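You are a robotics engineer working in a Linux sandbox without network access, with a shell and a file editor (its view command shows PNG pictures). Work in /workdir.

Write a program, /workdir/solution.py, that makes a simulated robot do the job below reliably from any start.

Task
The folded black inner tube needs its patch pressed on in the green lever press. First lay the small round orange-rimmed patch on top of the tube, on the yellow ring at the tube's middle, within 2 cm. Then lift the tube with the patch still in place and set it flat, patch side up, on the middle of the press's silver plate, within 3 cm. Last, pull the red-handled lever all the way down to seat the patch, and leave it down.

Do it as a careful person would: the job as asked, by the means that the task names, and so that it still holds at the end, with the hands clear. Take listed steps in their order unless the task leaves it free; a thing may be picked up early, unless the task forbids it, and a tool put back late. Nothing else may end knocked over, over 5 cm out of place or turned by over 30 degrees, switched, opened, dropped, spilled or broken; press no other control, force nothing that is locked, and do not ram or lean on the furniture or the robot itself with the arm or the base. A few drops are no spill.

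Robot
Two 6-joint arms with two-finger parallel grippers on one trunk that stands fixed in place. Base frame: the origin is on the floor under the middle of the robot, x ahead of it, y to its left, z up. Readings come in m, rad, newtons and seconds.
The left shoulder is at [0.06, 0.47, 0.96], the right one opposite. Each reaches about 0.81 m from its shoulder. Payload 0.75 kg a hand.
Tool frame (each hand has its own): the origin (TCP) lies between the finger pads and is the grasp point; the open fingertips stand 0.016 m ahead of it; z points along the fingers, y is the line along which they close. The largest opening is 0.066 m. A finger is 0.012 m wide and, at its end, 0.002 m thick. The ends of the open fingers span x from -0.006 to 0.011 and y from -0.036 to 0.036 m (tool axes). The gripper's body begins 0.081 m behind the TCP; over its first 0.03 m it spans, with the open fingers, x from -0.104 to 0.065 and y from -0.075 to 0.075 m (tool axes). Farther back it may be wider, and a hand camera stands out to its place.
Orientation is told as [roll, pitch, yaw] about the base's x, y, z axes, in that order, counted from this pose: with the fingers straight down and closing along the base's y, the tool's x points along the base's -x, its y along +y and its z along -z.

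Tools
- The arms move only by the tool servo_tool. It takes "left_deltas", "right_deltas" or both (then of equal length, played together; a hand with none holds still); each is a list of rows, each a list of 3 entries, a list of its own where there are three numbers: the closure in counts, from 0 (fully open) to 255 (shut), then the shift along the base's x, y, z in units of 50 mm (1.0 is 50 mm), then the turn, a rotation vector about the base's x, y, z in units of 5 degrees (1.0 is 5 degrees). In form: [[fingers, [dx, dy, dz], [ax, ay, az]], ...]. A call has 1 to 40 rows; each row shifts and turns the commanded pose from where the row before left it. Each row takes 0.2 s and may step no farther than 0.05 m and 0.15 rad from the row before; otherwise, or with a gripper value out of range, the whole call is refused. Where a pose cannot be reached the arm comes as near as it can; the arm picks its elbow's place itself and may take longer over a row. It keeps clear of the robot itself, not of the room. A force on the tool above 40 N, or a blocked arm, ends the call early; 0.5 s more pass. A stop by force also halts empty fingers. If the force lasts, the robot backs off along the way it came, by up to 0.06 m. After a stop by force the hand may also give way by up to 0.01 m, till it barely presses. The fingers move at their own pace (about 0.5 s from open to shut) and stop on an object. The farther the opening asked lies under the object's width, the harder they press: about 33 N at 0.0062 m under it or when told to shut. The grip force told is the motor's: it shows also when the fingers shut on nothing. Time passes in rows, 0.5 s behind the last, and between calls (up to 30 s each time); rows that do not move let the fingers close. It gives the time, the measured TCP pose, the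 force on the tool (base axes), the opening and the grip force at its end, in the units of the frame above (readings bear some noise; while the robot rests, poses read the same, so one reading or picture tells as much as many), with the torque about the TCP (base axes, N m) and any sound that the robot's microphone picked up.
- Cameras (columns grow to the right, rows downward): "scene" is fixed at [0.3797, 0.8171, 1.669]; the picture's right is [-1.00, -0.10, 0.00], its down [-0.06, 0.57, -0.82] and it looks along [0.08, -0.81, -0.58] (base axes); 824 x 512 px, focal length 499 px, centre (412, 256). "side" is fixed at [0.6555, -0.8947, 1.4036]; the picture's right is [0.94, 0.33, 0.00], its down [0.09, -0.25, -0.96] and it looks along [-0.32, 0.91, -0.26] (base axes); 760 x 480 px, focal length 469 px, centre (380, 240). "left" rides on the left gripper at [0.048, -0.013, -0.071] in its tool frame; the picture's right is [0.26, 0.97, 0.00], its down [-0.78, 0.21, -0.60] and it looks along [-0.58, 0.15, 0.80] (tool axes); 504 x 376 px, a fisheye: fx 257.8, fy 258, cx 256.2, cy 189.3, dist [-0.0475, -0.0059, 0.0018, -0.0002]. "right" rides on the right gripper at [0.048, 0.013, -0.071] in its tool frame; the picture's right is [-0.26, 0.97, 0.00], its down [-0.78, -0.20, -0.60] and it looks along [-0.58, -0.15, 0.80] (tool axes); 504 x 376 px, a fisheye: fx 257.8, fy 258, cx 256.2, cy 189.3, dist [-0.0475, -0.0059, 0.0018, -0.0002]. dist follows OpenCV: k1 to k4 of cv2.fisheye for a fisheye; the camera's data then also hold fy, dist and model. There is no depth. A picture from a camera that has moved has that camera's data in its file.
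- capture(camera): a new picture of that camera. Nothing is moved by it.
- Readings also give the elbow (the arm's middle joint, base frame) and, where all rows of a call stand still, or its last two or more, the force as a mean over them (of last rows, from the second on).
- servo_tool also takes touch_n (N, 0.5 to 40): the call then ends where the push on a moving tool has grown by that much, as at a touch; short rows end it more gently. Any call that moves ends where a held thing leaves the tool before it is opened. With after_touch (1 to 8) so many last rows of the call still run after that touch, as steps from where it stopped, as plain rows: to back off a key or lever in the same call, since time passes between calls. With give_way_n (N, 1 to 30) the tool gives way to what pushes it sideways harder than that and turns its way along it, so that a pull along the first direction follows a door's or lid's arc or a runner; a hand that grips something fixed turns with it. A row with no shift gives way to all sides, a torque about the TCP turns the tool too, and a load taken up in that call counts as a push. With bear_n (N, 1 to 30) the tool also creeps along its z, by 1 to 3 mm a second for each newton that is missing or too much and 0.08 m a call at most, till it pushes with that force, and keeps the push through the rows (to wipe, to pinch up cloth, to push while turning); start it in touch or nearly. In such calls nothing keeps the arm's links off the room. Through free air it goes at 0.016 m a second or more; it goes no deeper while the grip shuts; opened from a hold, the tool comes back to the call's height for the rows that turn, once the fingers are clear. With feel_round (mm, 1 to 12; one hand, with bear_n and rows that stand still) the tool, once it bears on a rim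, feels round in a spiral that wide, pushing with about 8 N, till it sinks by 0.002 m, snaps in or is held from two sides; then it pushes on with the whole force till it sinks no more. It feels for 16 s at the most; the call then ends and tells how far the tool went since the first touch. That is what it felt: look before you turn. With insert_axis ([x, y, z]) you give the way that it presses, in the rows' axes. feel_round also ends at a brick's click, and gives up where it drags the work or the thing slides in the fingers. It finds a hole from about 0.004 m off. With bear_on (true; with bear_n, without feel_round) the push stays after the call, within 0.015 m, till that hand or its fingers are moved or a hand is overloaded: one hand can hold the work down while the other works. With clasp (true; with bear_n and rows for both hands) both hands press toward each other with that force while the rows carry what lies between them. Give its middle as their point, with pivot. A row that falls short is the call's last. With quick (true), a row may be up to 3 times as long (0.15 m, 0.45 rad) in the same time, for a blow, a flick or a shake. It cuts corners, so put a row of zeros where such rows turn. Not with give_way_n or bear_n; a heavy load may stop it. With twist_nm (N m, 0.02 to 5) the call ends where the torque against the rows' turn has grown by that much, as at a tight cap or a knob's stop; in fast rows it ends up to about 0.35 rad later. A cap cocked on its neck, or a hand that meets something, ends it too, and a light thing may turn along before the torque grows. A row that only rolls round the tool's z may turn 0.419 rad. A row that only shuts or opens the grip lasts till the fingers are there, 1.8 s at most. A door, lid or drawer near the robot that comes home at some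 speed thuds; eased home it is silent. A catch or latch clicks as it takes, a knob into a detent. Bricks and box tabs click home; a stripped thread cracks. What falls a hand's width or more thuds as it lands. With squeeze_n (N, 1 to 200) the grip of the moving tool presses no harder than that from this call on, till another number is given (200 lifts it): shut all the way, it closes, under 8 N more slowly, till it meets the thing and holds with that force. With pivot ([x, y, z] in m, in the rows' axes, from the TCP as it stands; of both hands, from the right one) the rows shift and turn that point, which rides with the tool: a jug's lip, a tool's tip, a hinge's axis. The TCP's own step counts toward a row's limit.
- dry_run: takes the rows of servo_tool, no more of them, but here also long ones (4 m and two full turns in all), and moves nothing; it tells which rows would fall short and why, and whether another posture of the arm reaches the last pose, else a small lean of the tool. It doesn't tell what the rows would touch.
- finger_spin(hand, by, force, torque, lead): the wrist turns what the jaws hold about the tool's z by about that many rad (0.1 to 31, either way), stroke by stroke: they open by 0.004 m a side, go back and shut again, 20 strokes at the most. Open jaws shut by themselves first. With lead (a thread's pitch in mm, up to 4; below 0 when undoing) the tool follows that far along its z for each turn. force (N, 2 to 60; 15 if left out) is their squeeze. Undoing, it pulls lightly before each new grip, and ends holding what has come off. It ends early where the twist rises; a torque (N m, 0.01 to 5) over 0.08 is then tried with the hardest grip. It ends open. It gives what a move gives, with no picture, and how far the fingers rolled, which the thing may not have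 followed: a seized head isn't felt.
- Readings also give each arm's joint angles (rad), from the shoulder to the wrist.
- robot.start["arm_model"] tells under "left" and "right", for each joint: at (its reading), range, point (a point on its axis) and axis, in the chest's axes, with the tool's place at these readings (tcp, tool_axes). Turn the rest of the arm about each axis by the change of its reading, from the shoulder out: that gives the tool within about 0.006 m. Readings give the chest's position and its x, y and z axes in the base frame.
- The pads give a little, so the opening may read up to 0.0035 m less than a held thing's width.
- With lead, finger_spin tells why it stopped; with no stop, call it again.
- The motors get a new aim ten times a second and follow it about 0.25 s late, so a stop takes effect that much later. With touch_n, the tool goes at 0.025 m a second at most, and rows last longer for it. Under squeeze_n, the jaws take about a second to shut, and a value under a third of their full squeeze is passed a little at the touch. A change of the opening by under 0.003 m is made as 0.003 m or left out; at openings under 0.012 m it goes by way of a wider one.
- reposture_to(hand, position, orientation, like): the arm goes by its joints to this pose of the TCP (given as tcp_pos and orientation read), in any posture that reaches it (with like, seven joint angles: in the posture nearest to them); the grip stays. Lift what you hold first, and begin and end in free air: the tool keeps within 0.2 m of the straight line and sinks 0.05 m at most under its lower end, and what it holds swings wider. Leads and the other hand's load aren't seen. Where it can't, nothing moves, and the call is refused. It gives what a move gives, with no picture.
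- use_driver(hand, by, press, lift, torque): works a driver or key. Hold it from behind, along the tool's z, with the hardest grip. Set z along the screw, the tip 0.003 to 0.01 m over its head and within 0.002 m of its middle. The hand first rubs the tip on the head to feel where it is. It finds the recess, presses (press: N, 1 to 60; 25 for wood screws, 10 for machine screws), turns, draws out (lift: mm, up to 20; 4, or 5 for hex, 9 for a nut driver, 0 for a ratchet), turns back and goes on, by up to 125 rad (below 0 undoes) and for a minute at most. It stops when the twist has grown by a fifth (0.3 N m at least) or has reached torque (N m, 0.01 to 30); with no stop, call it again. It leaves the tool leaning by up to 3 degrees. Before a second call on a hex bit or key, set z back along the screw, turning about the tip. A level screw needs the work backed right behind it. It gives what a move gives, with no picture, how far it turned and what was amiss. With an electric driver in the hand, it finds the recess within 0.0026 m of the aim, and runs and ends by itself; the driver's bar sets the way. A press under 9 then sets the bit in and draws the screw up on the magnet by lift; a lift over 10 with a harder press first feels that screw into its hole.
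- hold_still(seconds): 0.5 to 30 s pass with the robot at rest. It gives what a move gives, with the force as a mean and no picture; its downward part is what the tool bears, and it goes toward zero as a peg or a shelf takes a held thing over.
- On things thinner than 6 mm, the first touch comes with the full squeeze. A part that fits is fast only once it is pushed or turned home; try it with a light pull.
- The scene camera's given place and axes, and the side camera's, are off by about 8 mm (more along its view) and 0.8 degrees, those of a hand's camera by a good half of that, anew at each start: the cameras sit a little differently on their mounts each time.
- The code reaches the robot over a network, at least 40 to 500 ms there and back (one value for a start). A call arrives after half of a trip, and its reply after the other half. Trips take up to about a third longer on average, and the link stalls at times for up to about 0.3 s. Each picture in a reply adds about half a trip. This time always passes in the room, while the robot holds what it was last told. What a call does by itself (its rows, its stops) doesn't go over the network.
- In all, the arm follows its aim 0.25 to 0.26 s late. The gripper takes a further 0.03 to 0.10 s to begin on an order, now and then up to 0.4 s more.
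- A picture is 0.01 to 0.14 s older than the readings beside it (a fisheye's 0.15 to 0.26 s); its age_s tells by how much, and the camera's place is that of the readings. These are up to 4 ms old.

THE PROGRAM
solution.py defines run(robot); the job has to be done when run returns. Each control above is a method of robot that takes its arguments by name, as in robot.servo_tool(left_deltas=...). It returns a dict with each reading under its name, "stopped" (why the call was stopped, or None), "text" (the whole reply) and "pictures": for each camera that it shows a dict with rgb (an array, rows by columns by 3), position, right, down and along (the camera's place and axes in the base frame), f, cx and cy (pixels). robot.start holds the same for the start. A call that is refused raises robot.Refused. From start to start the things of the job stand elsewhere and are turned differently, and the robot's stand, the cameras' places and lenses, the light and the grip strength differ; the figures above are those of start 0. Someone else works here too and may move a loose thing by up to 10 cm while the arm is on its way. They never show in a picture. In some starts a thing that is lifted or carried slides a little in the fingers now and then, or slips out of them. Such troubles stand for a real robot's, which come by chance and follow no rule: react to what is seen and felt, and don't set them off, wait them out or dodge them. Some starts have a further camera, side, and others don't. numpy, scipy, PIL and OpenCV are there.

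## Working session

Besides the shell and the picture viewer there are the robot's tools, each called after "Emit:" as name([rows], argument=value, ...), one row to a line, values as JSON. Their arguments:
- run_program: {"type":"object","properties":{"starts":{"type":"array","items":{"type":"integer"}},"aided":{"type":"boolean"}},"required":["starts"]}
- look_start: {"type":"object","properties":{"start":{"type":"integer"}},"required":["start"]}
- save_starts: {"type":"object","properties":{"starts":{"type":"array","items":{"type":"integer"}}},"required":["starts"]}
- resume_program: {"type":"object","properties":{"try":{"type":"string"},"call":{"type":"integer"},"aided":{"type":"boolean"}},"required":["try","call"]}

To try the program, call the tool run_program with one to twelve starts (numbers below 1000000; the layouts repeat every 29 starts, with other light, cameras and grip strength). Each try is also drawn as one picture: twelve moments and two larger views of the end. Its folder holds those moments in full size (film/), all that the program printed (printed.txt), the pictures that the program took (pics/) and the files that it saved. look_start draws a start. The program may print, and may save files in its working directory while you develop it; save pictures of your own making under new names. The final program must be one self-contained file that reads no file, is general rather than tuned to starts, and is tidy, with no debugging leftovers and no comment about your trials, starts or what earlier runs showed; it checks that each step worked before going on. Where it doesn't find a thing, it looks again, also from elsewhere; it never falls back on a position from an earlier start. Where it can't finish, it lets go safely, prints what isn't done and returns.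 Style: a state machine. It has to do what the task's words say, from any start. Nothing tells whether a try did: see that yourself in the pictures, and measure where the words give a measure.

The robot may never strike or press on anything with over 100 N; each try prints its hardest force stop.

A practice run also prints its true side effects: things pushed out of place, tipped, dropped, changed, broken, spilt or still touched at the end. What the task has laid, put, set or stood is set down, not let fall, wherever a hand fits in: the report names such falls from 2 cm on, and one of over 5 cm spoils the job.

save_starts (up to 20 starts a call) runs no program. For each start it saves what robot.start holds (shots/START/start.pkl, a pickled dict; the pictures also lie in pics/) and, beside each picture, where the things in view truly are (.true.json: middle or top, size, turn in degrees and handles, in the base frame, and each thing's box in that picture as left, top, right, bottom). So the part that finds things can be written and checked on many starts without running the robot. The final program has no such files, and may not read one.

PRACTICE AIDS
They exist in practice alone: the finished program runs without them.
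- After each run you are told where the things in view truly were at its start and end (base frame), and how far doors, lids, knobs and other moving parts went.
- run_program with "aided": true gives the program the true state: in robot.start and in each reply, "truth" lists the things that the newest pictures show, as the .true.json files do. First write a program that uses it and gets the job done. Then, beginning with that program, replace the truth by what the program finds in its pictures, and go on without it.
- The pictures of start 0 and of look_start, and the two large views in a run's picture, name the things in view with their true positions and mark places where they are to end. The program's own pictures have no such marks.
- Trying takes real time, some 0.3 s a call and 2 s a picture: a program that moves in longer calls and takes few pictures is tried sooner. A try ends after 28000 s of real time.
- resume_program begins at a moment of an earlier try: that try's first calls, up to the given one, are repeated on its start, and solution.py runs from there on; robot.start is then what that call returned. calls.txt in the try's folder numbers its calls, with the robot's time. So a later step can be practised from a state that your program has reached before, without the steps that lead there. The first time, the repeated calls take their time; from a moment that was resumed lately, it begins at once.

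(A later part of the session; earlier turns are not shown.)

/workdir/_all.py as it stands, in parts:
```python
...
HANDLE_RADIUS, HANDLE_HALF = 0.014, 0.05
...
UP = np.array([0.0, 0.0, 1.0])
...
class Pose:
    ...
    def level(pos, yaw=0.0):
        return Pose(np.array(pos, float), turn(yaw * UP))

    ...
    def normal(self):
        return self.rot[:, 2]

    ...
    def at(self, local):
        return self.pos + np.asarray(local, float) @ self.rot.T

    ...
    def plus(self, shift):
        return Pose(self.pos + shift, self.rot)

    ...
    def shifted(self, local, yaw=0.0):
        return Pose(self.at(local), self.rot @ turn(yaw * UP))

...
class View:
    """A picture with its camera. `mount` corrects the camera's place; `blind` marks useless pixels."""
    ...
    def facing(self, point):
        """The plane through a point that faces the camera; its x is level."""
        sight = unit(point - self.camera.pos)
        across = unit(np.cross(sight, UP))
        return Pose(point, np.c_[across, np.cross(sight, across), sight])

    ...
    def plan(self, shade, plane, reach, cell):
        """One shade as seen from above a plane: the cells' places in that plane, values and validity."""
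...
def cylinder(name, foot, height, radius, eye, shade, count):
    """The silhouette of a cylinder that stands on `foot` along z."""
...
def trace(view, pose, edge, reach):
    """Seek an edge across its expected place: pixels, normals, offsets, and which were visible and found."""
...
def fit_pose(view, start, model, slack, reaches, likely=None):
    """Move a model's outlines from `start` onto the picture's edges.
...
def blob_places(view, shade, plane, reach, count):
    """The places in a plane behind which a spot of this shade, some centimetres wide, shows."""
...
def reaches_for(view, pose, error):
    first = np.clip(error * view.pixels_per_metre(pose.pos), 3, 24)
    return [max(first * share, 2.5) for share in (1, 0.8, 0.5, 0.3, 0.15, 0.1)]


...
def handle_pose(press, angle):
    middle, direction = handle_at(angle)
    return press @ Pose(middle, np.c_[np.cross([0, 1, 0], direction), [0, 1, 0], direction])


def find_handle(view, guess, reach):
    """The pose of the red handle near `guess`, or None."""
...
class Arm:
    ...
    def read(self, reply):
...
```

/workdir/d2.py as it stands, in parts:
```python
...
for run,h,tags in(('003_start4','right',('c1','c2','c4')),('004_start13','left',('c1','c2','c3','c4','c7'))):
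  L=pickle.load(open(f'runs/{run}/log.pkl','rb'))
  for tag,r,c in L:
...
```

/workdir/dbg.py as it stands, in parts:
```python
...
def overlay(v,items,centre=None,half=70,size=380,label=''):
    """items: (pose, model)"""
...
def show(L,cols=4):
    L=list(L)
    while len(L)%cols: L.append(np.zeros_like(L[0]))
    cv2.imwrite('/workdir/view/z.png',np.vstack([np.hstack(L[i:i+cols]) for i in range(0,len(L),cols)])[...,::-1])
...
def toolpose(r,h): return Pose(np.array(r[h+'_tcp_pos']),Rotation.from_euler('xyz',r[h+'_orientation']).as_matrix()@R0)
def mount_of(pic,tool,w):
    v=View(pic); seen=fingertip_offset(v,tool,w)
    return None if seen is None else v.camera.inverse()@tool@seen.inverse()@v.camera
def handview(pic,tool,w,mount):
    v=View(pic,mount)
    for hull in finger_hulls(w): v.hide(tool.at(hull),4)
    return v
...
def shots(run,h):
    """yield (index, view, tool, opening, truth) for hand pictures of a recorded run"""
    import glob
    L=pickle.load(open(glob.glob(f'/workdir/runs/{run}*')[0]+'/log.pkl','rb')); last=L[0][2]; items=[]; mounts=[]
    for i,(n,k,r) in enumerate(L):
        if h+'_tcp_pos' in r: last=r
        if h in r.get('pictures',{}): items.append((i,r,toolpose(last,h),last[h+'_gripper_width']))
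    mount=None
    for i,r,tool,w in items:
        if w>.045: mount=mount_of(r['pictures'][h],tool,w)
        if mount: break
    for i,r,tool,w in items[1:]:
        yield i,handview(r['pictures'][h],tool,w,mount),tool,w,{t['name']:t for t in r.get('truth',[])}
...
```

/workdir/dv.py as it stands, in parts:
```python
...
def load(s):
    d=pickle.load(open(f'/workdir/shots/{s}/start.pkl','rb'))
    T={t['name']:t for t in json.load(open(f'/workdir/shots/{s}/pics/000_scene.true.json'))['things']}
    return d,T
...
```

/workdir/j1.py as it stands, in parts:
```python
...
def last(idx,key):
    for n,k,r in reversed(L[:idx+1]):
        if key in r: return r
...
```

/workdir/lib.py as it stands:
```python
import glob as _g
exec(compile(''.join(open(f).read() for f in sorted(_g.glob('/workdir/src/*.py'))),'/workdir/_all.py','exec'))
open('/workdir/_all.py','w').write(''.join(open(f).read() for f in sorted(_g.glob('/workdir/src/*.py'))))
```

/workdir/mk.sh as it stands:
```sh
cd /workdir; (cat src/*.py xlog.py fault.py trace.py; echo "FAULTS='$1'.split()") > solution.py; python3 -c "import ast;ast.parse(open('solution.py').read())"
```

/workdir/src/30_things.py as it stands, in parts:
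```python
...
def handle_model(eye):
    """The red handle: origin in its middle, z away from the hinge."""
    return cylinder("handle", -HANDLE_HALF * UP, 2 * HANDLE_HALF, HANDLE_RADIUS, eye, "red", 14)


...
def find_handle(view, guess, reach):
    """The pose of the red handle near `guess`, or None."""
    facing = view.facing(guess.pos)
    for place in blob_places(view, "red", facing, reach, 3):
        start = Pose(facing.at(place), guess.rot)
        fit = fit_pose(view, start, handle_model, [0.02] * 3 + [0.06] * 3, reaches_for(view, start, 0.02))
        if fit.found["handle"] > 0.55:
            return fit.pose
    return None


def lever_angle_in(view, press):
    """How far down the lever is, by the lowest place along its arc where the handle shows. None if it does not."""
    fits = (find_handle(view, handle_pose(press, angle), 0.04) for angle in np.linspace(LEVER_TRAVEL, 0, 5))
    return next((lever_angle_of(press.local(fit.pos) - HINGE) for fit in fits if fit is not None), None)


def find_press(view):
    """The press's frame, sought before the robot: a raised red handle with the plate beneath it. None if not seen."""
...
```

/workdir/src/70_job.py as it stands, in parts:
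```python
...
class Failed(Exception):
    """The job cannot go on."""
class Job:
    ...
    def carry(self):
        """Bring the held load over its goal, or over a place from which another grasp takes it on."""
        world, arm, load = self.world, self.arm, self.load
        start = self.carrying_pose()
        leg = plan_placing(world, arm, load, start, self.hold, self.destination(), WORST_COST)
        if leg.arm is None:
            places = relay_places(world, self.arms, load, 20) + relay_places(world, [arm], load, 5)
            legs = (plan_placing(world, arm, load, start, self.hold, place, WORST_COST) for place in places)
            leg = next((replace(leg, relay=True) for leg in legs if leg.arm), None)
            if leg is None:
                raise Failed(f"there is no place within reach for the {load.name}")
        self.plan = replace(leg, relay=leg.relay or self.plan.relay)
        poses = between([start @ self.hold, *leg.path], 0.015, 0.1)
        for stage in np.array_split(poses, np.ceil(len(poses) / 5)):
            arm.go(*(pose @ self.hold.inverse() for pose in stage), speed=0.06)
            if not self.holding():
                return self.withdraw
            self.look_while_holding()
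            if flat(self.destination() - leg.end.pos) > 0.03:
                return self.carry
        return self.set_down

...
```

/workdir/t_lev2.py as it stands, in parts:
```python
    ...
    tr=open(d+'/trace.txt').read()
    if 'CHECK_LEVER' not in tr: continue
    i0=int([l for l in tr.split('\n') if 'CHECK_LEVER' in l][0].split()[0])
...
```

```bash
cd /workdir && tail -12 runs/020_start43/trace.txt; python3 - <<'E'
from dbg import *
ims=[]
for run in ('020_start43','020_start45','020_start39','020_start42'):
    L=pickle.load(open(f'runs/{run}/log.pkl','rb')); i0=int([l for l in open(f'runs/{run}/trace.txt') if 'CHECK_LEVER' in l][0].split()[0])
    im=np.asarray(L[i0+1][2]['pictures']['left']['rgb'])[::-1,::-1].copy(); cv2.putText(im,run,(3,14),0,.5,(0,255,255),2); ims.append(cv2.resize(im,None,fx=1.3,fy=1.3))
show(ims,2)
E
```

```text
147 231.8 INSPECT 
149 236.2    saw press  cam [1.0, 0.0, 2.0] ASKEW 0.1
149 236.2    saw tube err [0.8, -0.3] cam [-0.0, 0.0, -0.0]
149 236.2    saw patch err [1.9, -0.7] cam [0.0, -0.0, -0.0]
149 236.2 GRIP_LEVER 
151 241.8    handle [3.0, 3.3, 3.8]
153 244.7    handle [23.7, 7.5, 7.5]
155 249.5 PULL_LEVER 
168 275.1 RELEASE_LEVER angle 40.0
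170 281.0 CHECK_LEVER 
171 281.0    handle False
173 287.2 FINISH 
```

View /workdir/view/z.png

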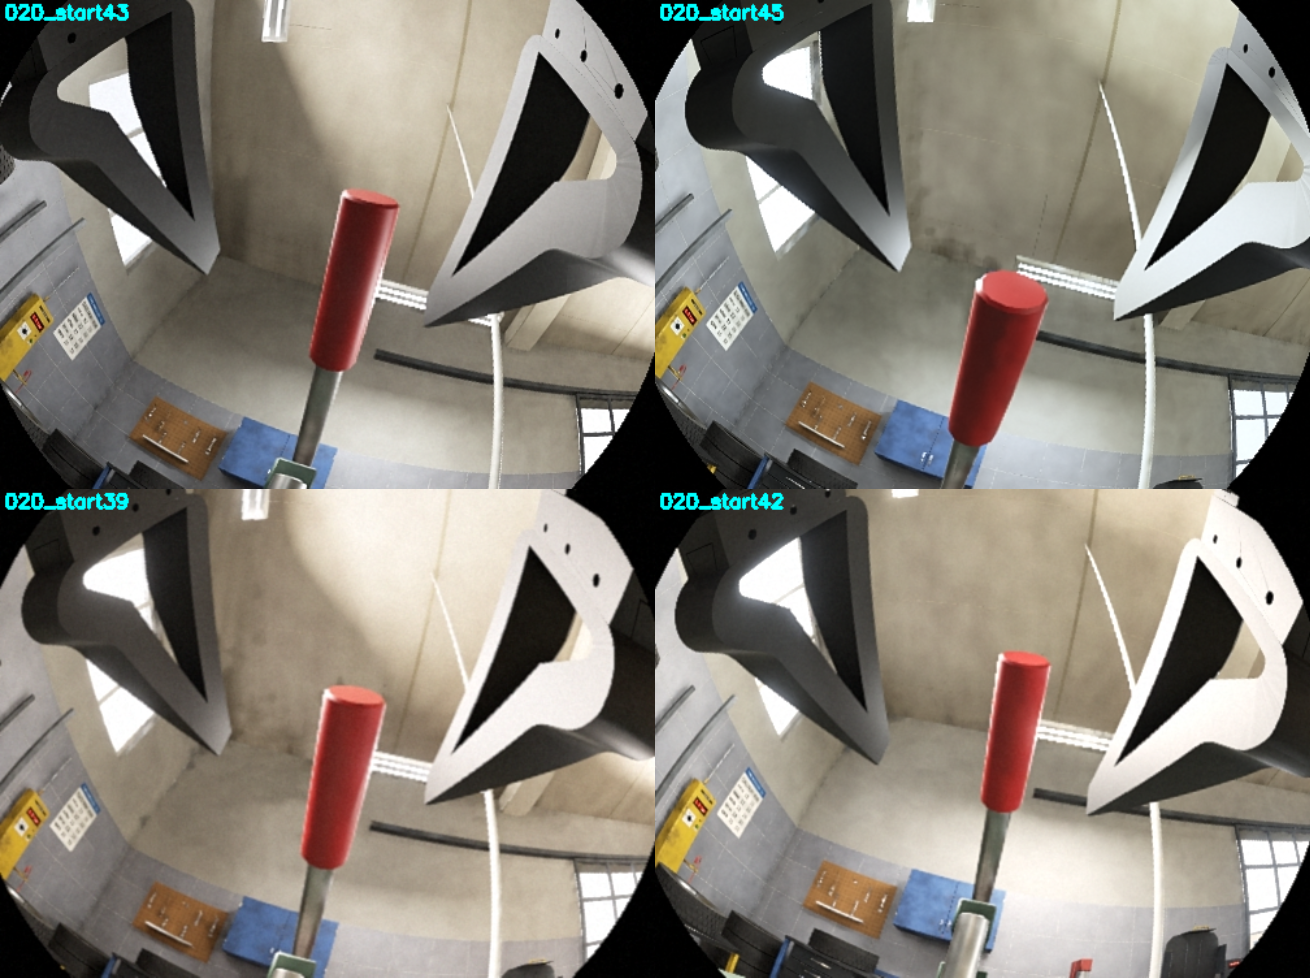

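```bash
cd /workdir && cat > t_handle.py <<'E'
from dbg import *
import glob
def cases():
    out=[]
    for d in sorted(glob.glob('runs/01[3-7]_start*')+glob.glob('runs/02*_start*')):
        L=pickle.load(open(d+'/log.pkl','rb')); tr=open(d+'/trace.txt').read().split('\n')
        g=[int(l.split()[0]) for l in tr if 'GRIP_LEVER' in l]
        if not g: continue
        T={}; last={}; mounts={}; cnt=0; ang=0
        for i,(n,k,r) in enumerate(L):
            for t in r.get('truth') or []: T[t['name']]=t
            for h in('left','right'):
                if h+'_tcp_pos' in r: last[h]=(toolpose(r,h),r[h+'_gripper_width'])
                if h in r.get('pictures',{}) and mounts.get(h) is None and last[h][1]>.045: mounts[h]=mount_of(r['pictures'][h],*last[h])
            if i>g[0] and n=='capture' and k['camera'] in('left','right') and cnt<6:
                h=k['camera']; cnt+=1; lv=T.get('tube vulcaniser clamp lever')
                out.append((d[5:],i,r['pictures'][h],last[h][0].pos,last[h][0].rot,last[h][1],(mounts[h].pos,mounts[h].rot),T['vulcaniser plate']['top'],lv))
    return out
if __name__=='__main__':
    C=cases(); pickle.dump(C,open('handle.pkl','wb')); print(len(C),C[0][-1])
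E
python3 t_handle.py
```

```text
128 {'name': 'tube vulcaniser clamp lever', 'centre': [0.659, 0.25, 1.116], 'handles': [[0.6, 0.25, 1.29]], 'moves': 'turns', 'axis': [0.0, -1.0, 0.0], 'pivot': [0.8, 0.25, 1.02], 'now': 0.0, 'shut_open': [0.0, 40.0]}
```

```bash
cd /workdir && cat > t_handle2.py <<'E'
from dbg import *
C=pickle.load(open('handle.pkl','rb')); rg=np.random.default_rng(0); bad=[]; tot=0; sp=[]; ims=[]
for run,i,pic,tp,tr,w,m,top,lv in C:
    v=handview(pic,Pose(tp,tr),w,Pose(*m)); press=Pose.level(top); a=np.radians(lv['now'])
    res=[find_handle(v,handle_pose(press,a+np.radians(rg.normal()*2)).plus(rg.normal(size=3)*.008),.08) for k in range(4)]
    n=sum(r is None for r in res); tot+=n
    P=np.array([r.pos for r in res if r is not None])
    if len(P)>1: sp.append((np.linalg.norm(np.ptp(P,axis=0))*1e3,run,i))
    if n:
        g=handle_pose(press,a); bl=blob_places(v,'red',v.facing(g.pos),.08,3); bad.append((run,i,round(lv['now']),n,len(bl)))
        it=[(g,handle_model)]
        if len(bl):
            st=Pose(v.facing(g.pos).at(bl[0]),g.rot); f=fit_pose(v,st,handle_model,[0.02]*3+[0.06]*3,reaches_for(v,st,.02)); it=[(f.pose,handle_model),(st,handle_model)]
        ims.append(overlay(v,it,half=120,label='%s %d'%(run,i)))
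print(tot,'of',4*len(C),bad); print(np.percentile([s[0] for s in sp],[50,90,99]),sorted(sp)[-6:])
if ims: show(ims[:12],4)
E
python3 t_handle2.py
```

```text
29 of 512 [('013_start4', 93, 0, 4, 1), ('014_start11', 111, 0, 1, 1), ('014_start12', 72, 0, 3, 1), ('015_start21', 92, 0, 2, 1), ('016_start31', 136, 38, 1, 1), ('016_start34', 142, 38, 1, 1), ('016_start36', 102, 0, 1, 1), ('017_start40', 130, 0, 1, 1), ('017_start40', 152, 38, 3, 1), ('017_start45', 152, 38, 4, 0), ('017_start45', 154, 38, 4, 0), ('017_start45', 156, 38, 4, 0)]
[ 1.37460985 20.68531736 24.94681642] [(np.float64(22.703597763263545), '016_start34', 142), (np.float64(23.009740201614797), '020_start44', 143), (np.float64(23.78365933463918), '016_start34', 124), (np.float64(24.874217958628726), '014_start18', 135), (np.float64(24.966114738978217), '017_start45', 130), (np.float64(37.66337209590105), '016_start37', 101)]
```

View /workdir/view/z.png

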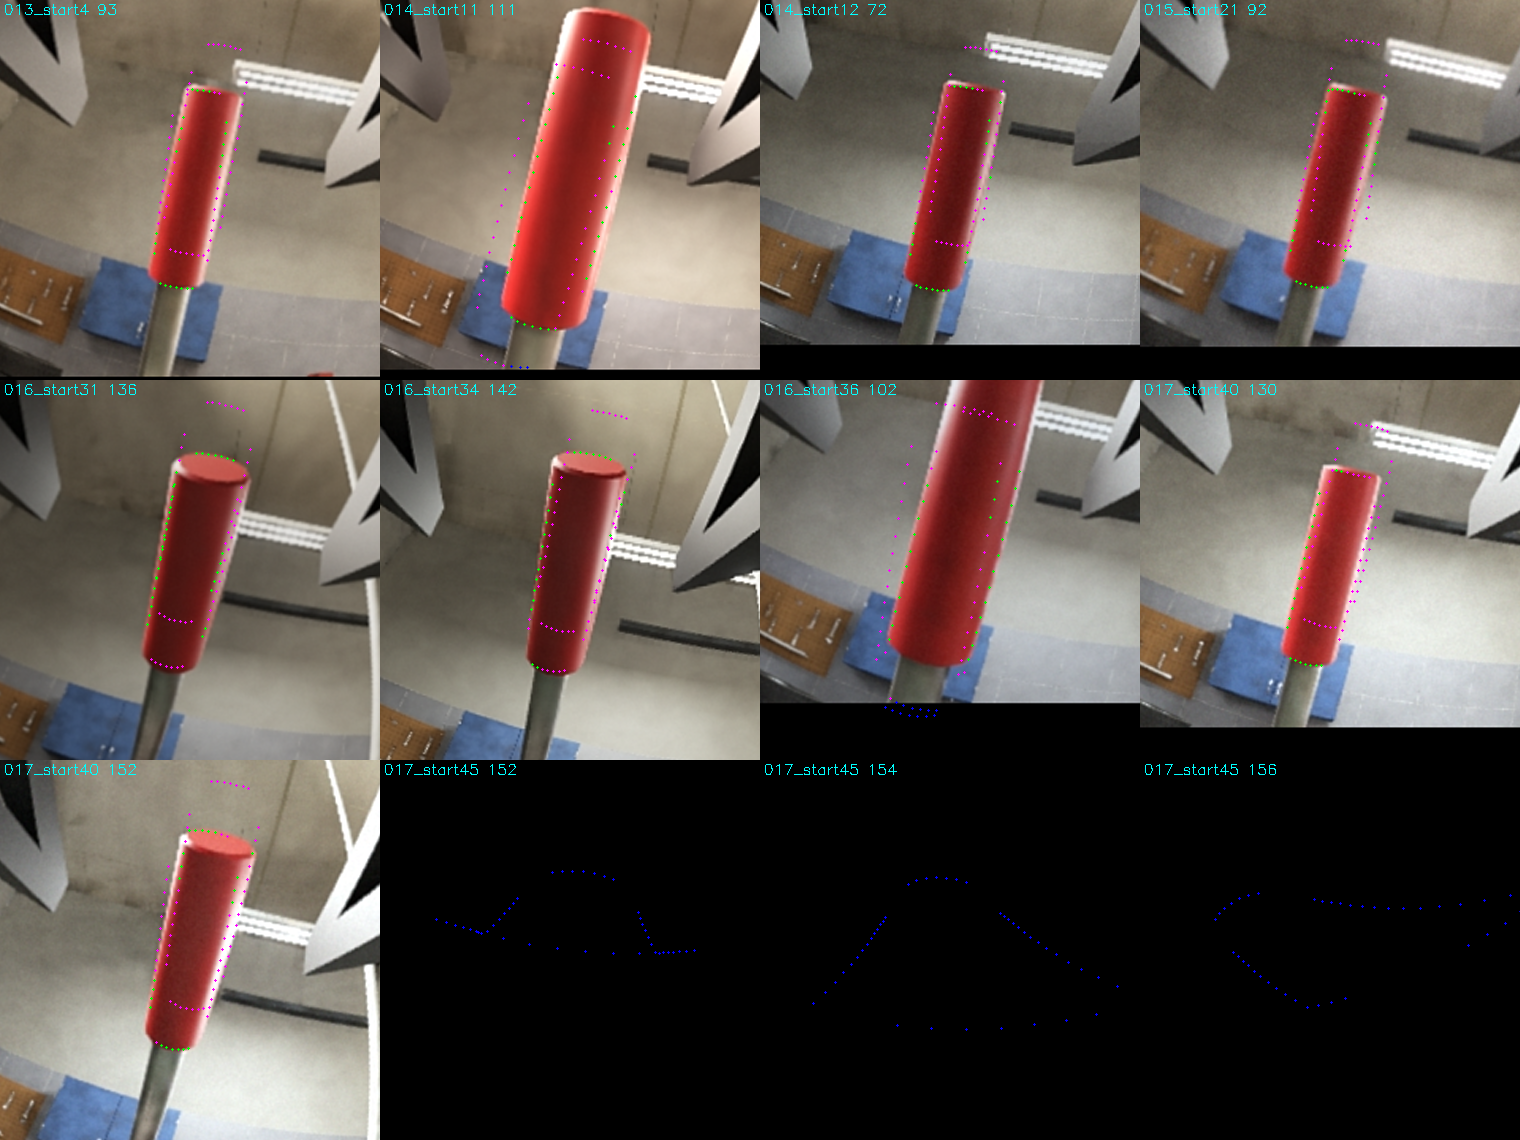

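```bash
cd /workdir && python3 - <<'E'
def sub(f,a,b):
    s=open(f).read(); assert s.count(a)==1,(f,a,s.count(a)); open(f,'w').write(s.replace(a,b))
sub('src/30_things.py','''        start = Pose(facing.at(place), guess.rot)
        fit = fit_pose(view, start, handle_model, [0.02] * 3 + [0.06] * 3, reaches_for(view, start, 0.02))
        if fit.found["handle"] > 0.55:
            return fit.pose
''','''        starts = [Pose(facing.at(place), guess.rot).shifted(along * UP) for along in (0.0, -0.02, 0.02)]
        fits = [fit_pose(view, start, handle_model, [0.02] * 3 + [0.06] * 3, reaches_for(view, start, 0.02))
                for start in starts]
        best = max(fits, key=lambda fit: fit.found["sides"] + fit.found["ends"])
        if best.found["sides"] + best.found["ends"] > 1.0 and best.found["sides"] > 0.3:
            return best.pose
''')
sub('src/30_things.py','''    """The red handle: origin in its middle, z away from the hinge."""
    return cylinder("handle", -HANDLE_HALF * UP, 2 * HANDLE_HALF, HANDLE_RADIUS, eye, "red", 14)
''','''    """The red handle: origin in its middle, z away from the hinge. Glare takes the colour from its very sides."""
    edges = cylinder("sides", -HANDLE_HALF * UP, 2 * HANDLE_HALF, RR * HANDLE_RADIUS, eye, "red", 14)
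    return edges[:2] + [replace(edge, name="ends") for edge in edges[2:]]
''')
E
for r in 1.0 0.93 0.86; do sed "s/^C=pickle/import lib; handle_model.__globals__['RR']=$r\nC=pickle/" t_handle2.py > t_h3.py; echo $r; python3 t_h3.py; done
```

```text
1.0
13 of 512 [('017_start40', 152, 38, 1, 1), ('017_start45', 152, 38, 4, 0), ('017_start45', 154, 38, 4, 0), ('017_start45', 156, 38, 4, 0)]
[ 1.07941755  3.51386559 32.94470098] [(np.float64(9.717302401368835), '016_start37', 135), (np.float64(12.489426854343652), '017_start40', 132), (np.float64(20.219008264296505), '014_start12', 74), (np.float64(29.98520563416231), '017_start40', 152), (np.float64(33.87927845177855), '020_start43', 171), (np.float64(37.66337209590105), '016_start37', 101)]
0.93
12 of 512 [('017_start45', 152, 38, 4, 0), ('017_start45', 154, 38, 4, 0), ('017_start45', 156, 38, 4, 0)]
[ 1.40444433  3.89673616 11.3298266 ] [(np.float64(6.404834398635108), '017_start40', 152), (np.float64(8.865744233811869), '016_start33', 104), (np.float64(8.930121553764614), '017_start45', 148), (np.float64(10.794002141176827), '014_start12', 74), (np.float64(11.499034323558313), '016_start37', 135), (np.float64(13.001215392533393), '020_start39', 173)]
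0.86
14 of 512 [('014_start15', 68, 0, 1, 1), ('015_start22', 64, 0, 1, 1), ('017_start45', 152, 38, 4, 0), ('017_start45', 154, 38, 4, 0), ('017_start45', 156, 38, 4, 0)]
[ 1.59262654 12.71041484 22.38259061] [(np.float64(17.547563804688163), '014_start16', 67), (np.float64(20.3145305032909), '016_start33', 104), (np.float64(20.379513532933064), '015_start20', 93), (np.float64(21.329670324007697), '015_start24', 60), (np.float64(22.715091747871337), '020_start38', 260), (np.float64(28.43544265235826), '016_start30', 95)]
```

```bash
cd /workdir && python3 - <<'E'
def sub(f,a,b):
    s=open(f).read(); assert s.count(a)==1,(f,a,s.count(a)); open(f,'w').write(s.replace(a,b))
sub('src/30_things.py','RR * HANDLE_RADIUS','HANDLE_RADIUS - 0.001')
sub('src/70_job.py','''                raise Failed(f"there is no place within reach for the {load.name}")
''','''                raise Failed(f"there is no place within reach for the {load.name}")
            load.failed += (self.plan.rot,)
''')
E
cat > t_lev3.py <<'E'
from dbg import *
from dv import load
import glob
up=[]
for s in list(range(40))+list(range(100,140)):
    d,T=load(s)
    for c in('scene','side'):
        if c in d['pictures']:
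            v=View(d['pictures'][c]); p=find_press(v)
            if p is not None: a=lever_angle_in(v,p); up.append((s,c,None if a is None else round(np.degrees(a))))
print(len(up),'up; odd:',[u for u in up if u[2] is None or abs(u[2])>4])
dn=[]
for d in sorted(glob.glob('runs/01[3-7]_start*')+glob.glob('runs/02*_start*')):
    L=pickle.load(open(d+'/log.pkl','rb')); tr=open(d+'/trace.txt').read()
    if 'RELEASE_LEVER' not in tr: continue
    i0=int([l for l in tr.split('\n') if 'RELEASE_LEVER' in l][-1].split()[0])
    for i,(n,k,r) in enumerate(L):
        if i>i0 and n=='capture' and k['camera'] in('scene','side'):
            c=k['camera']; press=find_press(View(L[0][2]['pictures'][c]))
            if press is not None: a=lever_angle_in(View(r['pictures'][c]),press); dn.append(None if a is None else round(np.degrees(a)))
            break
print(dn)
E
timeout 570 python3 t_lev3.py; sh mk.sh "offset+lever drop+blind edge drop+lever"
```

```text
154 up; odd: [(14, 'scene', 6), (28, 'side', 6), (102, 'side', 6), (117, 'scene', None), (117, 'side', None), (118, 'scene', None), (120, 'scene', 5), (120, 'side', None), (122, 'side', None), (125, 'side', None), (129, 'side', 6)]
[40, 38, 40, 39, 39, 35, 39, 40, 40, 41, 40, 42, 39, 38, 40, 40, 42, 38, 41, 38, 37, 39, 40, 39, 39, 39, 39, 35, 39, 40, 39, 39, 39, 41, 37, 39]
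```

Emit:
run_program(starts=[41,46,47,48,49,50,51,52,53,54], aided=true)

```text
start 41: the program ran to its end; ended at 256 s after 160 calls; force stops 3, the hardest at 40 N; side effects: none; picture: runs/021_start41/film.png
truly, at the start (base frame, m): tube patch middle [0.533, -0.079, 0.881], turned -71.0 degrees; folded inner tube middle [0.431, 0.063, 0.897], turned 90.0 degrees; vulcaniser plate top [0.54, 0.3, 0.9], turned -90.0 degrees; tube vulcaniser clamp lever middle [0.609, 0.3, 1.116], turned to 0.0 degrees (shut 0.0, open 40.0); tube vulcaniser switch middle [0.386, 0.42, 0.83], turned to 0.0 degrees (shut 0.0, open 90.0)
truly, at the end (base frame, m): tube patch middle [0.535, 0.291, 0.909], turned 11.0 degrees; folded inner tube middle [0.531, 0.293, 0.917], turned 146.0 degrees; vulcaniser plate top [0.54, 0.3, 0.9], turned -90.0 degrees; tube vulcaniser clamp lever middle [0.58, 0.3, 1.009], turned to 38.1 degrees (shut 0.0, open 40.0); tube vulcaniser switch middle [0.386, 0.42, 0.83], turned to 0.0 degrees (shut 0.0, open 90.0)
truly, parts that move: tube vulcaniser clamp lever turns from 0 (shut) to 40 (open) degrees: 0 at the start, 0 to 38.1 on the way, 38.1 at the end; tube vulcaniser switch turns from 0 (shut) to 90 (open) degrees: 0 at the start, 0 to 0 on the way, 0 at the end
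Done: the patch is on the tube, the tube is on the plate and the lever is down.
FAULT:offset+lever [19.4, -33.9] 28 survey inspect pick(patch r 30) withdraw(58) inspect pick(patch r 38) lift carry set_down withdraw(42) inspect inspect pick(tube l 50) lift carry set_down withdraw(6) inspect pick(tube l 55) lift SAG abandon_grasp put_down withdraw(6) inspect pick(tube l 50) lift carry SAG SAG set_down SAG STOP recover abandon_grasp put_down withdraw(6) inspect grip_lever pull_lever release_lever(29) check_lever H28.4 grip_lever H28.4 H28.8 pull_lever release_lever(38) check_lever H37.6 finish
t 256 believed misses 5.9 11.5 mounts [True, True]

start 46: the program ran to its end; ended at 236 s after 130 calls; force stops 1, the hardest at 40 N; side effects: none; picture: runs/021_start46/film.png
truly, at the start (base frame, m): tube patch middle [0.611, -0.113, 0.881], turned -23.0 degrees; folded inner tube middle [0.491, -0.007, 0.897], turned 90.0 degrees; vulcaniser plate top [0.54, 0.2, 0.9], turned -90.0 degrees; tube vulcaniser clamp lever middle [0.609, 0.2, 1.116], turned to 0.0 degrees (shut 0.0, open 40.0); tube vulcaniser switch middle [0.386, 0.32, 0.83], turned to 0.0 degrees (shut 0.0, open 90.0)
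truly, at the end (base frame, m): tube patch middle [0.534, 0.201, 0.909], turned 34.0 degrees; folded inner tube middle [0.534, 0.199, 0.917], turned 135.0 degrees; vulcaniser plate top [0.54, 0.2, 0.9], turned -90.0 degrees; tube vulcaniser clamp lever middle [0.58, 0.2, 1.009], turned to 38.1 degrees (shut 0.0, open 40.0); tube vulcaniser switch middle [0.386, 0.32, 0.83], turned to 0.0 degrees (shut 0.0, open 90.0)
truly, parts that move: tube vulcaniser clamp lever turns from 0 (shut) to 40 (open) degrees: 0 at the start, 0 to 38.2 on the way, 38.1 at the end; tube vulcaniser switch turns from 0 (shut) to 90 (open) degrees: 0 at the start, 0 to 0 on the way, 0 at the end
Done: the patch is on the tube, the tube is on the plate and the lever is down.
FAULT:offset+lever [15.5, -30.7] 21 survey inspect pick(patch r 38) withdraw(58) inspect pick(patch r 50) lift carry set_down withdraw(42) inspect inspect pick(tube l 50) lift carry set_down withdraw(6) inspect pick(tube l 55) lift carry set_down withdraw(6) inspect grip_lever pull_lever release_lever(24) check_lever H24.4 grip_lever H24.0 H24.8 pull_lever release_lever(38) check_lever H37.1 finish
t 236 believed misses 1.9 4.9 mounts [True, True]

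start 47: the program ran to its end; ended at 196 s after 150 calls; force stops 1, the hardest at 40 N; side effects: none; picture: runs/021_start47/film.png
truly, at the start (base frame, m): tube patch middle [0.617, -0.097, 0.881], turned -171.0 degrees; folded inner tube middle [0.599, 0.109, 0.897], turned 90.0 degrees; vulcaniser plate top [0.64, 0.3, 0.9], turned -90.0 degrees; tube vulcaniser clamp lever middle [0.709, 0.3, 1.116], turned to 0.0 degrees (shut 0.0, open 40.0); tube vulcaniser switch middle [0.486, 0.42, 0.83], turned to 0.0 degrees (shut 0.0, open 90.0)
truly, at the end (base frame, m): tube patch middle [0.638, 0.298, 0.909], turned -109.0 degrees; folded inner tube middle [0.637, 0.3, 0.917], turned 147.0 degrees; vulcaniser plate top [0.64, 0.3, 0.9], turned -90.0 degrees; tube vulcaniser clamp lever middle [0.68, 0.3, 1.009], turned to 38.0 degrees (shut 0.0, open 40.0); tube vulcaniser switch middle [0.486, 0.42, 0.83], turned to 0.0 degrees (shut 0.0, open 90.0)
truly, parts that move: tube vulcaniser clamp lever turns from 0 (shut) to 40 (open) degrees: 0 at the start, 0 to 38.1 on the way, 38 at the end; tube vulcaniser switch turns from 0 (shut) to 90 (open) degrees: 0 at the start, 0 to 0 on the way, 0 at the end
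Done: the patch is on the tube, the tube is on the plate and the lever is down.
FAULT:offset+lever [16.5, -19.6] 24 survey inspect pick(patch r 38 R) lift carry set_down withdraw(42) inspect inspect pick(patch l 44) lift carry set_down withdraw(43) inspect pick(tube l 50) lift carry set_down withdraw(6) inspect pick(tube l 55) lift carry set_down withdraw(6) inspect grip_lever pull_lever release_lever(25) check_lever H25.5 grip_lever H25.5 H25.4 pull_lever release_lever(38) check_lever H39.0 finish
t 196 believed misses 2.0 2.0 mounts [True, True]

start 48: the program ran to its end; ended at 163 s after 105 calls; force stops 1, the hardest at 40 N; side effects: none; picture: runs/021_start48/film.png
truly, at the start (base frame, m): tube patch middle [0.573, -0.054, 0.881], turned 57.0 degrees; folded inner tube middle [0.586, 0.105, 0.897], turned 90.0 degrees; vulcaniser plate top [0.64, 0.3, 0.9], turned -90.0 degrees; tube vulcaniser clamp lever middle [0.709, 0.3, 1.116], turned to 0.0 degrees (shut 0.0, open 40.0); tube vulcaniser switch middle [0.486, 0.42, 0.83], turned to 0.0 degrees (shut 0.0, open 90.0)
truly, at the end (base frame, m): tube patch middle [0.648, 0.291, 0.909], turned 162.0 degrees; folded inner tube middle [0.641, 0.302, 0.917], turned 144.0 degrees; vulcaniser plate top [0.64, 0.3, 0.9], turned -90.0 degrees; tube vulcaniser clamp lever middle [0.68, 0.3, 1.009], turned to 37.9 degrees (shut 0.0, open 40.0); tube vulcaniser switch middle [0.486, 0.42, 0.83], turned to 0.0 degrees (shut 0.0, open 90.0)
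truly, parts that move: tube vulcaniser clamp lever turns from 0 (shut) to 40 (open) degrees: 0 at the start, 0 to 38 on the way, 37.9 at the end; tube vulcaniser switch turns from 0 (shut) to 90 (open) degrees: 0 at the start, 0 to 0 on the way, 0 at the end
Done: the patch is on the tube, the tube is on the plate and the lever is down.
FAULT:drop+blind 118 survey search_press survey search_bench pick(patch l 50) lift carry set_down withdraw(42) inspect pick(tube l 50) lift carry withdraw(12) inspect pick(tube l 50) lift carry set_down SAG withdraw(8) inspect grip_lever pull_lever release_lever(38) check_lever H38.5 finish
t 163 believed misses 13.1 3.0 mounts [True, True]

start 49: the program ran to its end; ended at 193 s after 128 calls; force stops 0; side effects: none; picture: runs/021_start49/film.png
truly, at the start (base frame, m): tube patch middle [0.452, -0.17, 0.881], turned -2.0 degrees; folded inner tube middle [0.561, -0.091, 0.897], turned 90.0 degrees; vulcaniser plate top [0.54, 0.2, 0.9], turned -90.0 degrees; tube vulcaniser clamp lever middle [0.609, 0.2, 1.116], turned to 0.0 degrees (shut 0.0, open 40.0); tube vulcaniser switch middle [0.386, 0.32, 0.83], turned to 0.0 degrees (shut 0.0, open 90.0)
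truly, at the end (base frame, m): tube patch middle [0.537, 0.199, 0.909], turned 53.0 degrees; folded inner tube middle [0.539, 0.196, 0.917], turned 152.0 degrees; vulcaniser plate top [0.54, 0.2, 0.9], turned -90.0 degrees; tube vulcaniser clamp lever middle [0.58, 0.2, 1.009], turned to 38.0 degrees (shut 0.0, open 40.0)
truly, parts that move: tube vulcaniser clamp lever turns from 0 (shut) to 40 (open) degrees: 0 at the start, 0 to 38.2 on the way, 38 at the end; tube vulcaniser switch turns from 0 (shut) to 90 (open) degrees: 0 at the start, 0 to 0 on the way, 0 at the end
Done: the patch is on the tube, the tube is on the plate and the lever is down.
FAULT:drop+lever 182 27 survey inspect pick(patch r 30) withdraw(58) inspect pick(patch r 30) lift carry set_down withdraw(42) inspect inspect pick(tube l 50) lift carry withdraw(12) inspect pick(tube l 50) lift carry set_down withdraw(6) inspect grip_lever pull_lever release_lever(28) check_lever H27.6 grip_lever H28.7 H26.9 pull_lever release_lever(38) check_lever H37.4 finish
t 193 believed misses 2.8 4.2 mounts [True, True]

start 50: the program ran to its end; ended at 285 s after 224 calls; force stops 3, the hardest at 40 N; side effects: none; picture: runs/021_start50/film.png
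truly, at the start (base frame, m): tube patch middle [0.628, -0.097, 0.881], turned -82.0 degrees; folded inner tube middle [0.64, 0.098, 0.897], turned 90.0 degrees; vulcaniser plate top [0.64, 0.3, 0.9], turned -90.0 degrees; tube vulcaniser clamp lever middle [0.709, 0.3, 1.116], turned to 0.0 degrees (shut 0.0, open 40.0); tube vulcaniser switch middle [0.486, 0.42, 0.83], turned to 0.0 degrees (shut 0.0, open 90.0)
truly, at the end (base frame, m): tube patch middle [0.645, 0.311, 0.909], turned 64.0 degrees; folded inner tube middle [0.642, 0.31, 0.917], turned 155.0 degrees; vulcaniser plate top [0.64, 0.3, 0.9], turned -90.0 degrees; tube vulcaniser clamp lever middle [0.68, 0.3, 1.009], turned to 38.0 degrees (shut 0.0, open 40.0); tube vulcaniser switch middle [0.486, 0.42, 0.83], turned to 0.0 degrees (shut 0.0, open 90.0)
truly, parts that move: tube vulcaniser clamp lever turns from 0 (shut) to 40 (open) degrees: 0 at the start, 0 to 38.1 on the way, 38 at the end; tube vulcaniser switch turns from 0 (shut) to 90 (open) degrees: 0 at the start, 0 to 0 on the way, 0 at the end
Done: the patch is on the tube, the tube is on the plate and the lever is down.
FAULT:edge [37.3, 51.5] survey inspect pick(patch r 38 R) lift carry set_down withdraw(42) inspect inspect pick(patch l 44) lift carry set_down withdraw(42) inspect pick(patch l 38) lift abandon_grasp put_down withdraw(32) inspect pick(patch l 44) lift carry carry set_down withdraw(42) inspect pick(tube l 50) lift STOP recover withdraw(0) inspect pick(tube l 50) lift carry STOP recover abandon_grasp put_down withdraw(6) inspect pick(tube l 50) abandon_grasp put_down withdraw(30) inspect pick(tube l 50) abandon_grasp put_down withdraw(30) inspect pick(tube l 50) lift carry set_down withdraw(6) inspect grip_lever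 pull_lever release_lever(38) check_lever H37.7 finish
t 285 believed misses 2.7 9.6 mounts [True, True]

start 51: the program ran to its end; ended at 183 s after 119 calls; force stops 1, the hardest at 40 N; side effects: none; picture: runs/021_start51/film.png
truly, at the start (base frame, m): tube patch middle [0.481, -0.1, 0.881], turned 170.0 degrees; folded inner tube middle [0.533, 0.09, 0.897], turned 90.0 degrees; vulcaniser plate top [0.59, 0.3, 0.9], turned -90.0 degrees; tube vulcaniser clamp lever middle [0.659, 0.3, 1.116], turned to 0.0 degrees (shut 0.0, open 40.0); tube vulcaniser switch middle [0.436, 0.42, 0.83], turned to 0.0 degrees (shut 0.0, open 90.0)
truly, at the end (base frame, m): tube patch middle [0.592, 0.302, 0.909], turned -125.0 degrees; folded inner tube middle [0.589, 0.305, 0.917], turned 155.0 degrees; vulcaniser plate top [0.59, 0.3, 0.9], turned -90.0 degrees; tube vulcaniser clamp lever middle [0.63, 0.3, 1.009], turned to 38.0 degrees (shut 0.0, open 40.0); tube vulcaniser switch middle [0.436, 0.42, 0.83], turned to 0.0 degrees (shut 0.0, open 90.0)
truly, parts that move: tube vulcaniser clamp lever turns from 0 (shut) to 40 (open) degrees: 0 at the start, 0 to 38.2 on the way, 38 at the end; tube vulcaniser switch turns from 0 (shut) to 90 (open) degrees: 0 at the start, 0 to 0 on the way, 0 at the end
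Done: the patch is on the tube, the tube is on the plate and the lever is down.
FAULT:drop+lever 76 24 survey inspect pick(patch l 44) lift carry set_down withdraw(42) inspect pick(tube l 50) lift carry withdraw(12) inspect pick(tube l 50) lift carry set_down withdraw(6) inspect grip_lever pull_lever release_lever(25) check_lever H25.4 grip_lever H25.2 H25.2 pull_lever release_lever(38) check_lever H38.3 finish
t 183 believed misses 4.9 5.3 mounts [True, True]

start 52: the program ran to its end; ended at 173 s after 239 calls; force stops 0; side effects: vulcaniser arm was not taken as far as it goes; picture: runs/021_start52/film.png
truly, at the start (base frame, m): tube patch middle [0.358, -0.155, 0.881], turned 80.0 degrees; folded inner tube middle [0.549, -0.029, 0.897], turned 90.0 degrees; vulcaniser plate top [0.44, 0.2, 0.9], turned -90.0 degrees; tube vulcaniser clamp lever middle [0.509, 0.2, 1.116], turned to 0.0 degrees (shut 0.0, open 40.0); tube vulcaniser switch middle [0.286, 0.32, 0.83], turned to 0.0 degrees (shut 0.0, open 90.0)
truly, at the end (base frame, m): tube patch middle [0.392, 0.179, 0.909], turned 69.0 degrees; folded inner tube middle [0.392, 0.181, 0.917], turned 72.0 degrees; vulcaniser plate top [0.44, 0.2, 0.9], turned -90.0 degrees; tube vulcaniser clamp lever middle [0.509, 0.2, 1.116], turned to 0.0 degrees (shut 0.0, open 40.0); tube vulcaniser switch middle [0.286, 0.32, 0.83], turned to 0.0 degrees (shut 0.0, open 90.0)
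truly, parts that move: tube vulcaniser clamp lever turns from 0 (shut) to 40 (open) degrees: 0 at the start, 0 to 0 on the way, 0 at the end; tube vulcaniser switch turns from 0 (shut) to 90 (open) degrees: 0 at the start, 0 to 0 on the way, 0 at the end
Not finished (too many attempts at 'carry'): the tube is not on the plate, the lever is not down.
FAULT:offset+lever [37.1, 0.7] 25 survey inspect pick(patch r 38) lift carry set_down withdraw(42) inspect inspect pick(tube l 55) lift carry set_down carry set_down carry set_down carry set_down carry set_down carry set_down carry set_down carry set_down carry set_down carry set_down carry set_down carry set_down carry set_down carry set_down carry set_down carry set_down carry set_down carry set_down carry set_down carry set_down carry set_down carry set_down carry set_down carry set_down carry set_down carry set_down carry set_down carry set_down carry set_down
t 173 believed misses 1.5 255.7 mounts [True, True]

start 53: the program ran to its end; ended at 166 s after 117 calls; force stops 1, the hardest at 40 N; side effects: none; picture: runs/021_start53/film.png
truly, at the start (base frame, m): tube patch middle [0.48, -0.046, 0.881], turned 90.0 degrees; folded inner tube middle [0.551, 0.082, 0.897], turned 90.0 degrees; vulcaniser plate top [0.59, 0.35, 0.9], turned -90.0 degrees; tube vulcaniser clamp lever middle [0.659, 0.35, 1.116], turned to 0.0 degrees (shut 0.0, open 40.0); tube vulcaniser switch middle [0.436, 0.47, 0.83], turned to 0.0 degrees (shut 0.0, open 90.0)
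truly, at the end (base frame, m): tube patch middle [0.591, 0.348, 0.909], turned 142.0 degrees; folded inner tube middle [0.589, 0.347, 0.917], turned 136.0 degrees; vulcaniser plate top [0.59, 0.35, 0.9], turned -90.0 degrees; tube vulcaniser clamp lever middle [0.63, 0.35, 1.009], turned to 38.0 degrees (shut 0.0, open 40.0); tube vulcaniser switch middle [0.436, 0.47, 0.83], turned to 0.0 degrees (shut 0.0, open 90.0)
truly, parts that move: tube vulcaniser clamp lever turns from 0 (shut) to 40 (open) degrees: 0 at the start, 0 to 38 on the way, 38 at the end; tube vulcaniser switch turns from 0 (shut) to 90 (open) degrees: 0 at the start, 0 to 0 on the way, 0 at the end
Done: the patch is on the tube, the tube is on the plate and the lever is down.
FAULT:offset+lever [23.4, -37.5] 18 survey inspect pick(patch l 38) lift carry set_down withdraw(42) inspect pick(tube l 50) lift carry SAG SAG SAG SAG set_down withdraw(6) inspect pick(tube l 55) lift carry set_down withdraw(6) inspect grip_lever pull_lever release_lever(20) check_lever H19.4 grip_lever H19.6 H18.9 pull_lever release_lever(38) check_lever H36.8 finish
t 166 believed misses 2.9 3.3 mounts [True, True]

start 54: the program ran to its end; ended at 199 s after 126 calls; force stops 0; side effects: none; picture: runs/021_start54/film.png
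truly, at the start (base frame, m): tube patch middle [0.519, -0.124, 0.881], turned 133.0 degrees; folded inner tube middle [0.605, -0.022, 0.897], turned 90.0 degrees; vulcaniser plate top [0.59, 0.25, 0.9], turned -90.0 degrees; tube vulcaniser clamp lever middle [0.659, 0.25, 1.116], turned to 0.0 degrees (shut 0.0, open 40.0); tube vulcaniser switch middle [0.436, 0.37, 0.83], turned to 0.0 degrees (shut 0.0, open 90.0)
truly, at the end (base frame, m): tube patch middle [0.594, 0.252, 0.909], turned 75.0 degrees; folded inner tube middle [0.588, 0.251, 0.917], turned 50.0 degrees; vulcaniser plate top [0.59, 0.25, 0.9], turned -90.0 degrees; tube vulcaniser clamp lever middle [0.63, 0.25, 1.009], turned to 38.0 degrees (shut 0.0, open 40.0); tube vulcaniser switch middle [0.436, 0.37, 0.83], turned to 0.0 degrees (shut 0.0, open 90.0)
truly, parts that move: tube vulcaniser clamp lever turns from 0 (shut) to 40 (open) degrees: 0 at the start, 0 to 38.1 on the way, 38 at the end; tube vulcaniser switch turns from 0 (shut) to 90 (open) degrees: 0 at the start, 0 to 0 on the way, 0 at the end
Done: the patch is on the tube, the tube is on the plate and the lever is down.
FAULT:offset+lever [28.1, 28.3] 28 survey inspect pick(patch r 50) lift carry set_down withdraw(42) inspect inspect pick(tube l 50) lift carry set_down withdraw(6) inspect pick(tube l 50) lift carry set_down withdraw(6) inspect grip_lever pull_lever release_lever(30) check_lever H29.3 grip_lever H29.3 H29.0 pull_lever release_lever(38) check_lever H38.4 finish
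t 199 believed misses 7.2 0.9 mounts [True, True]
```

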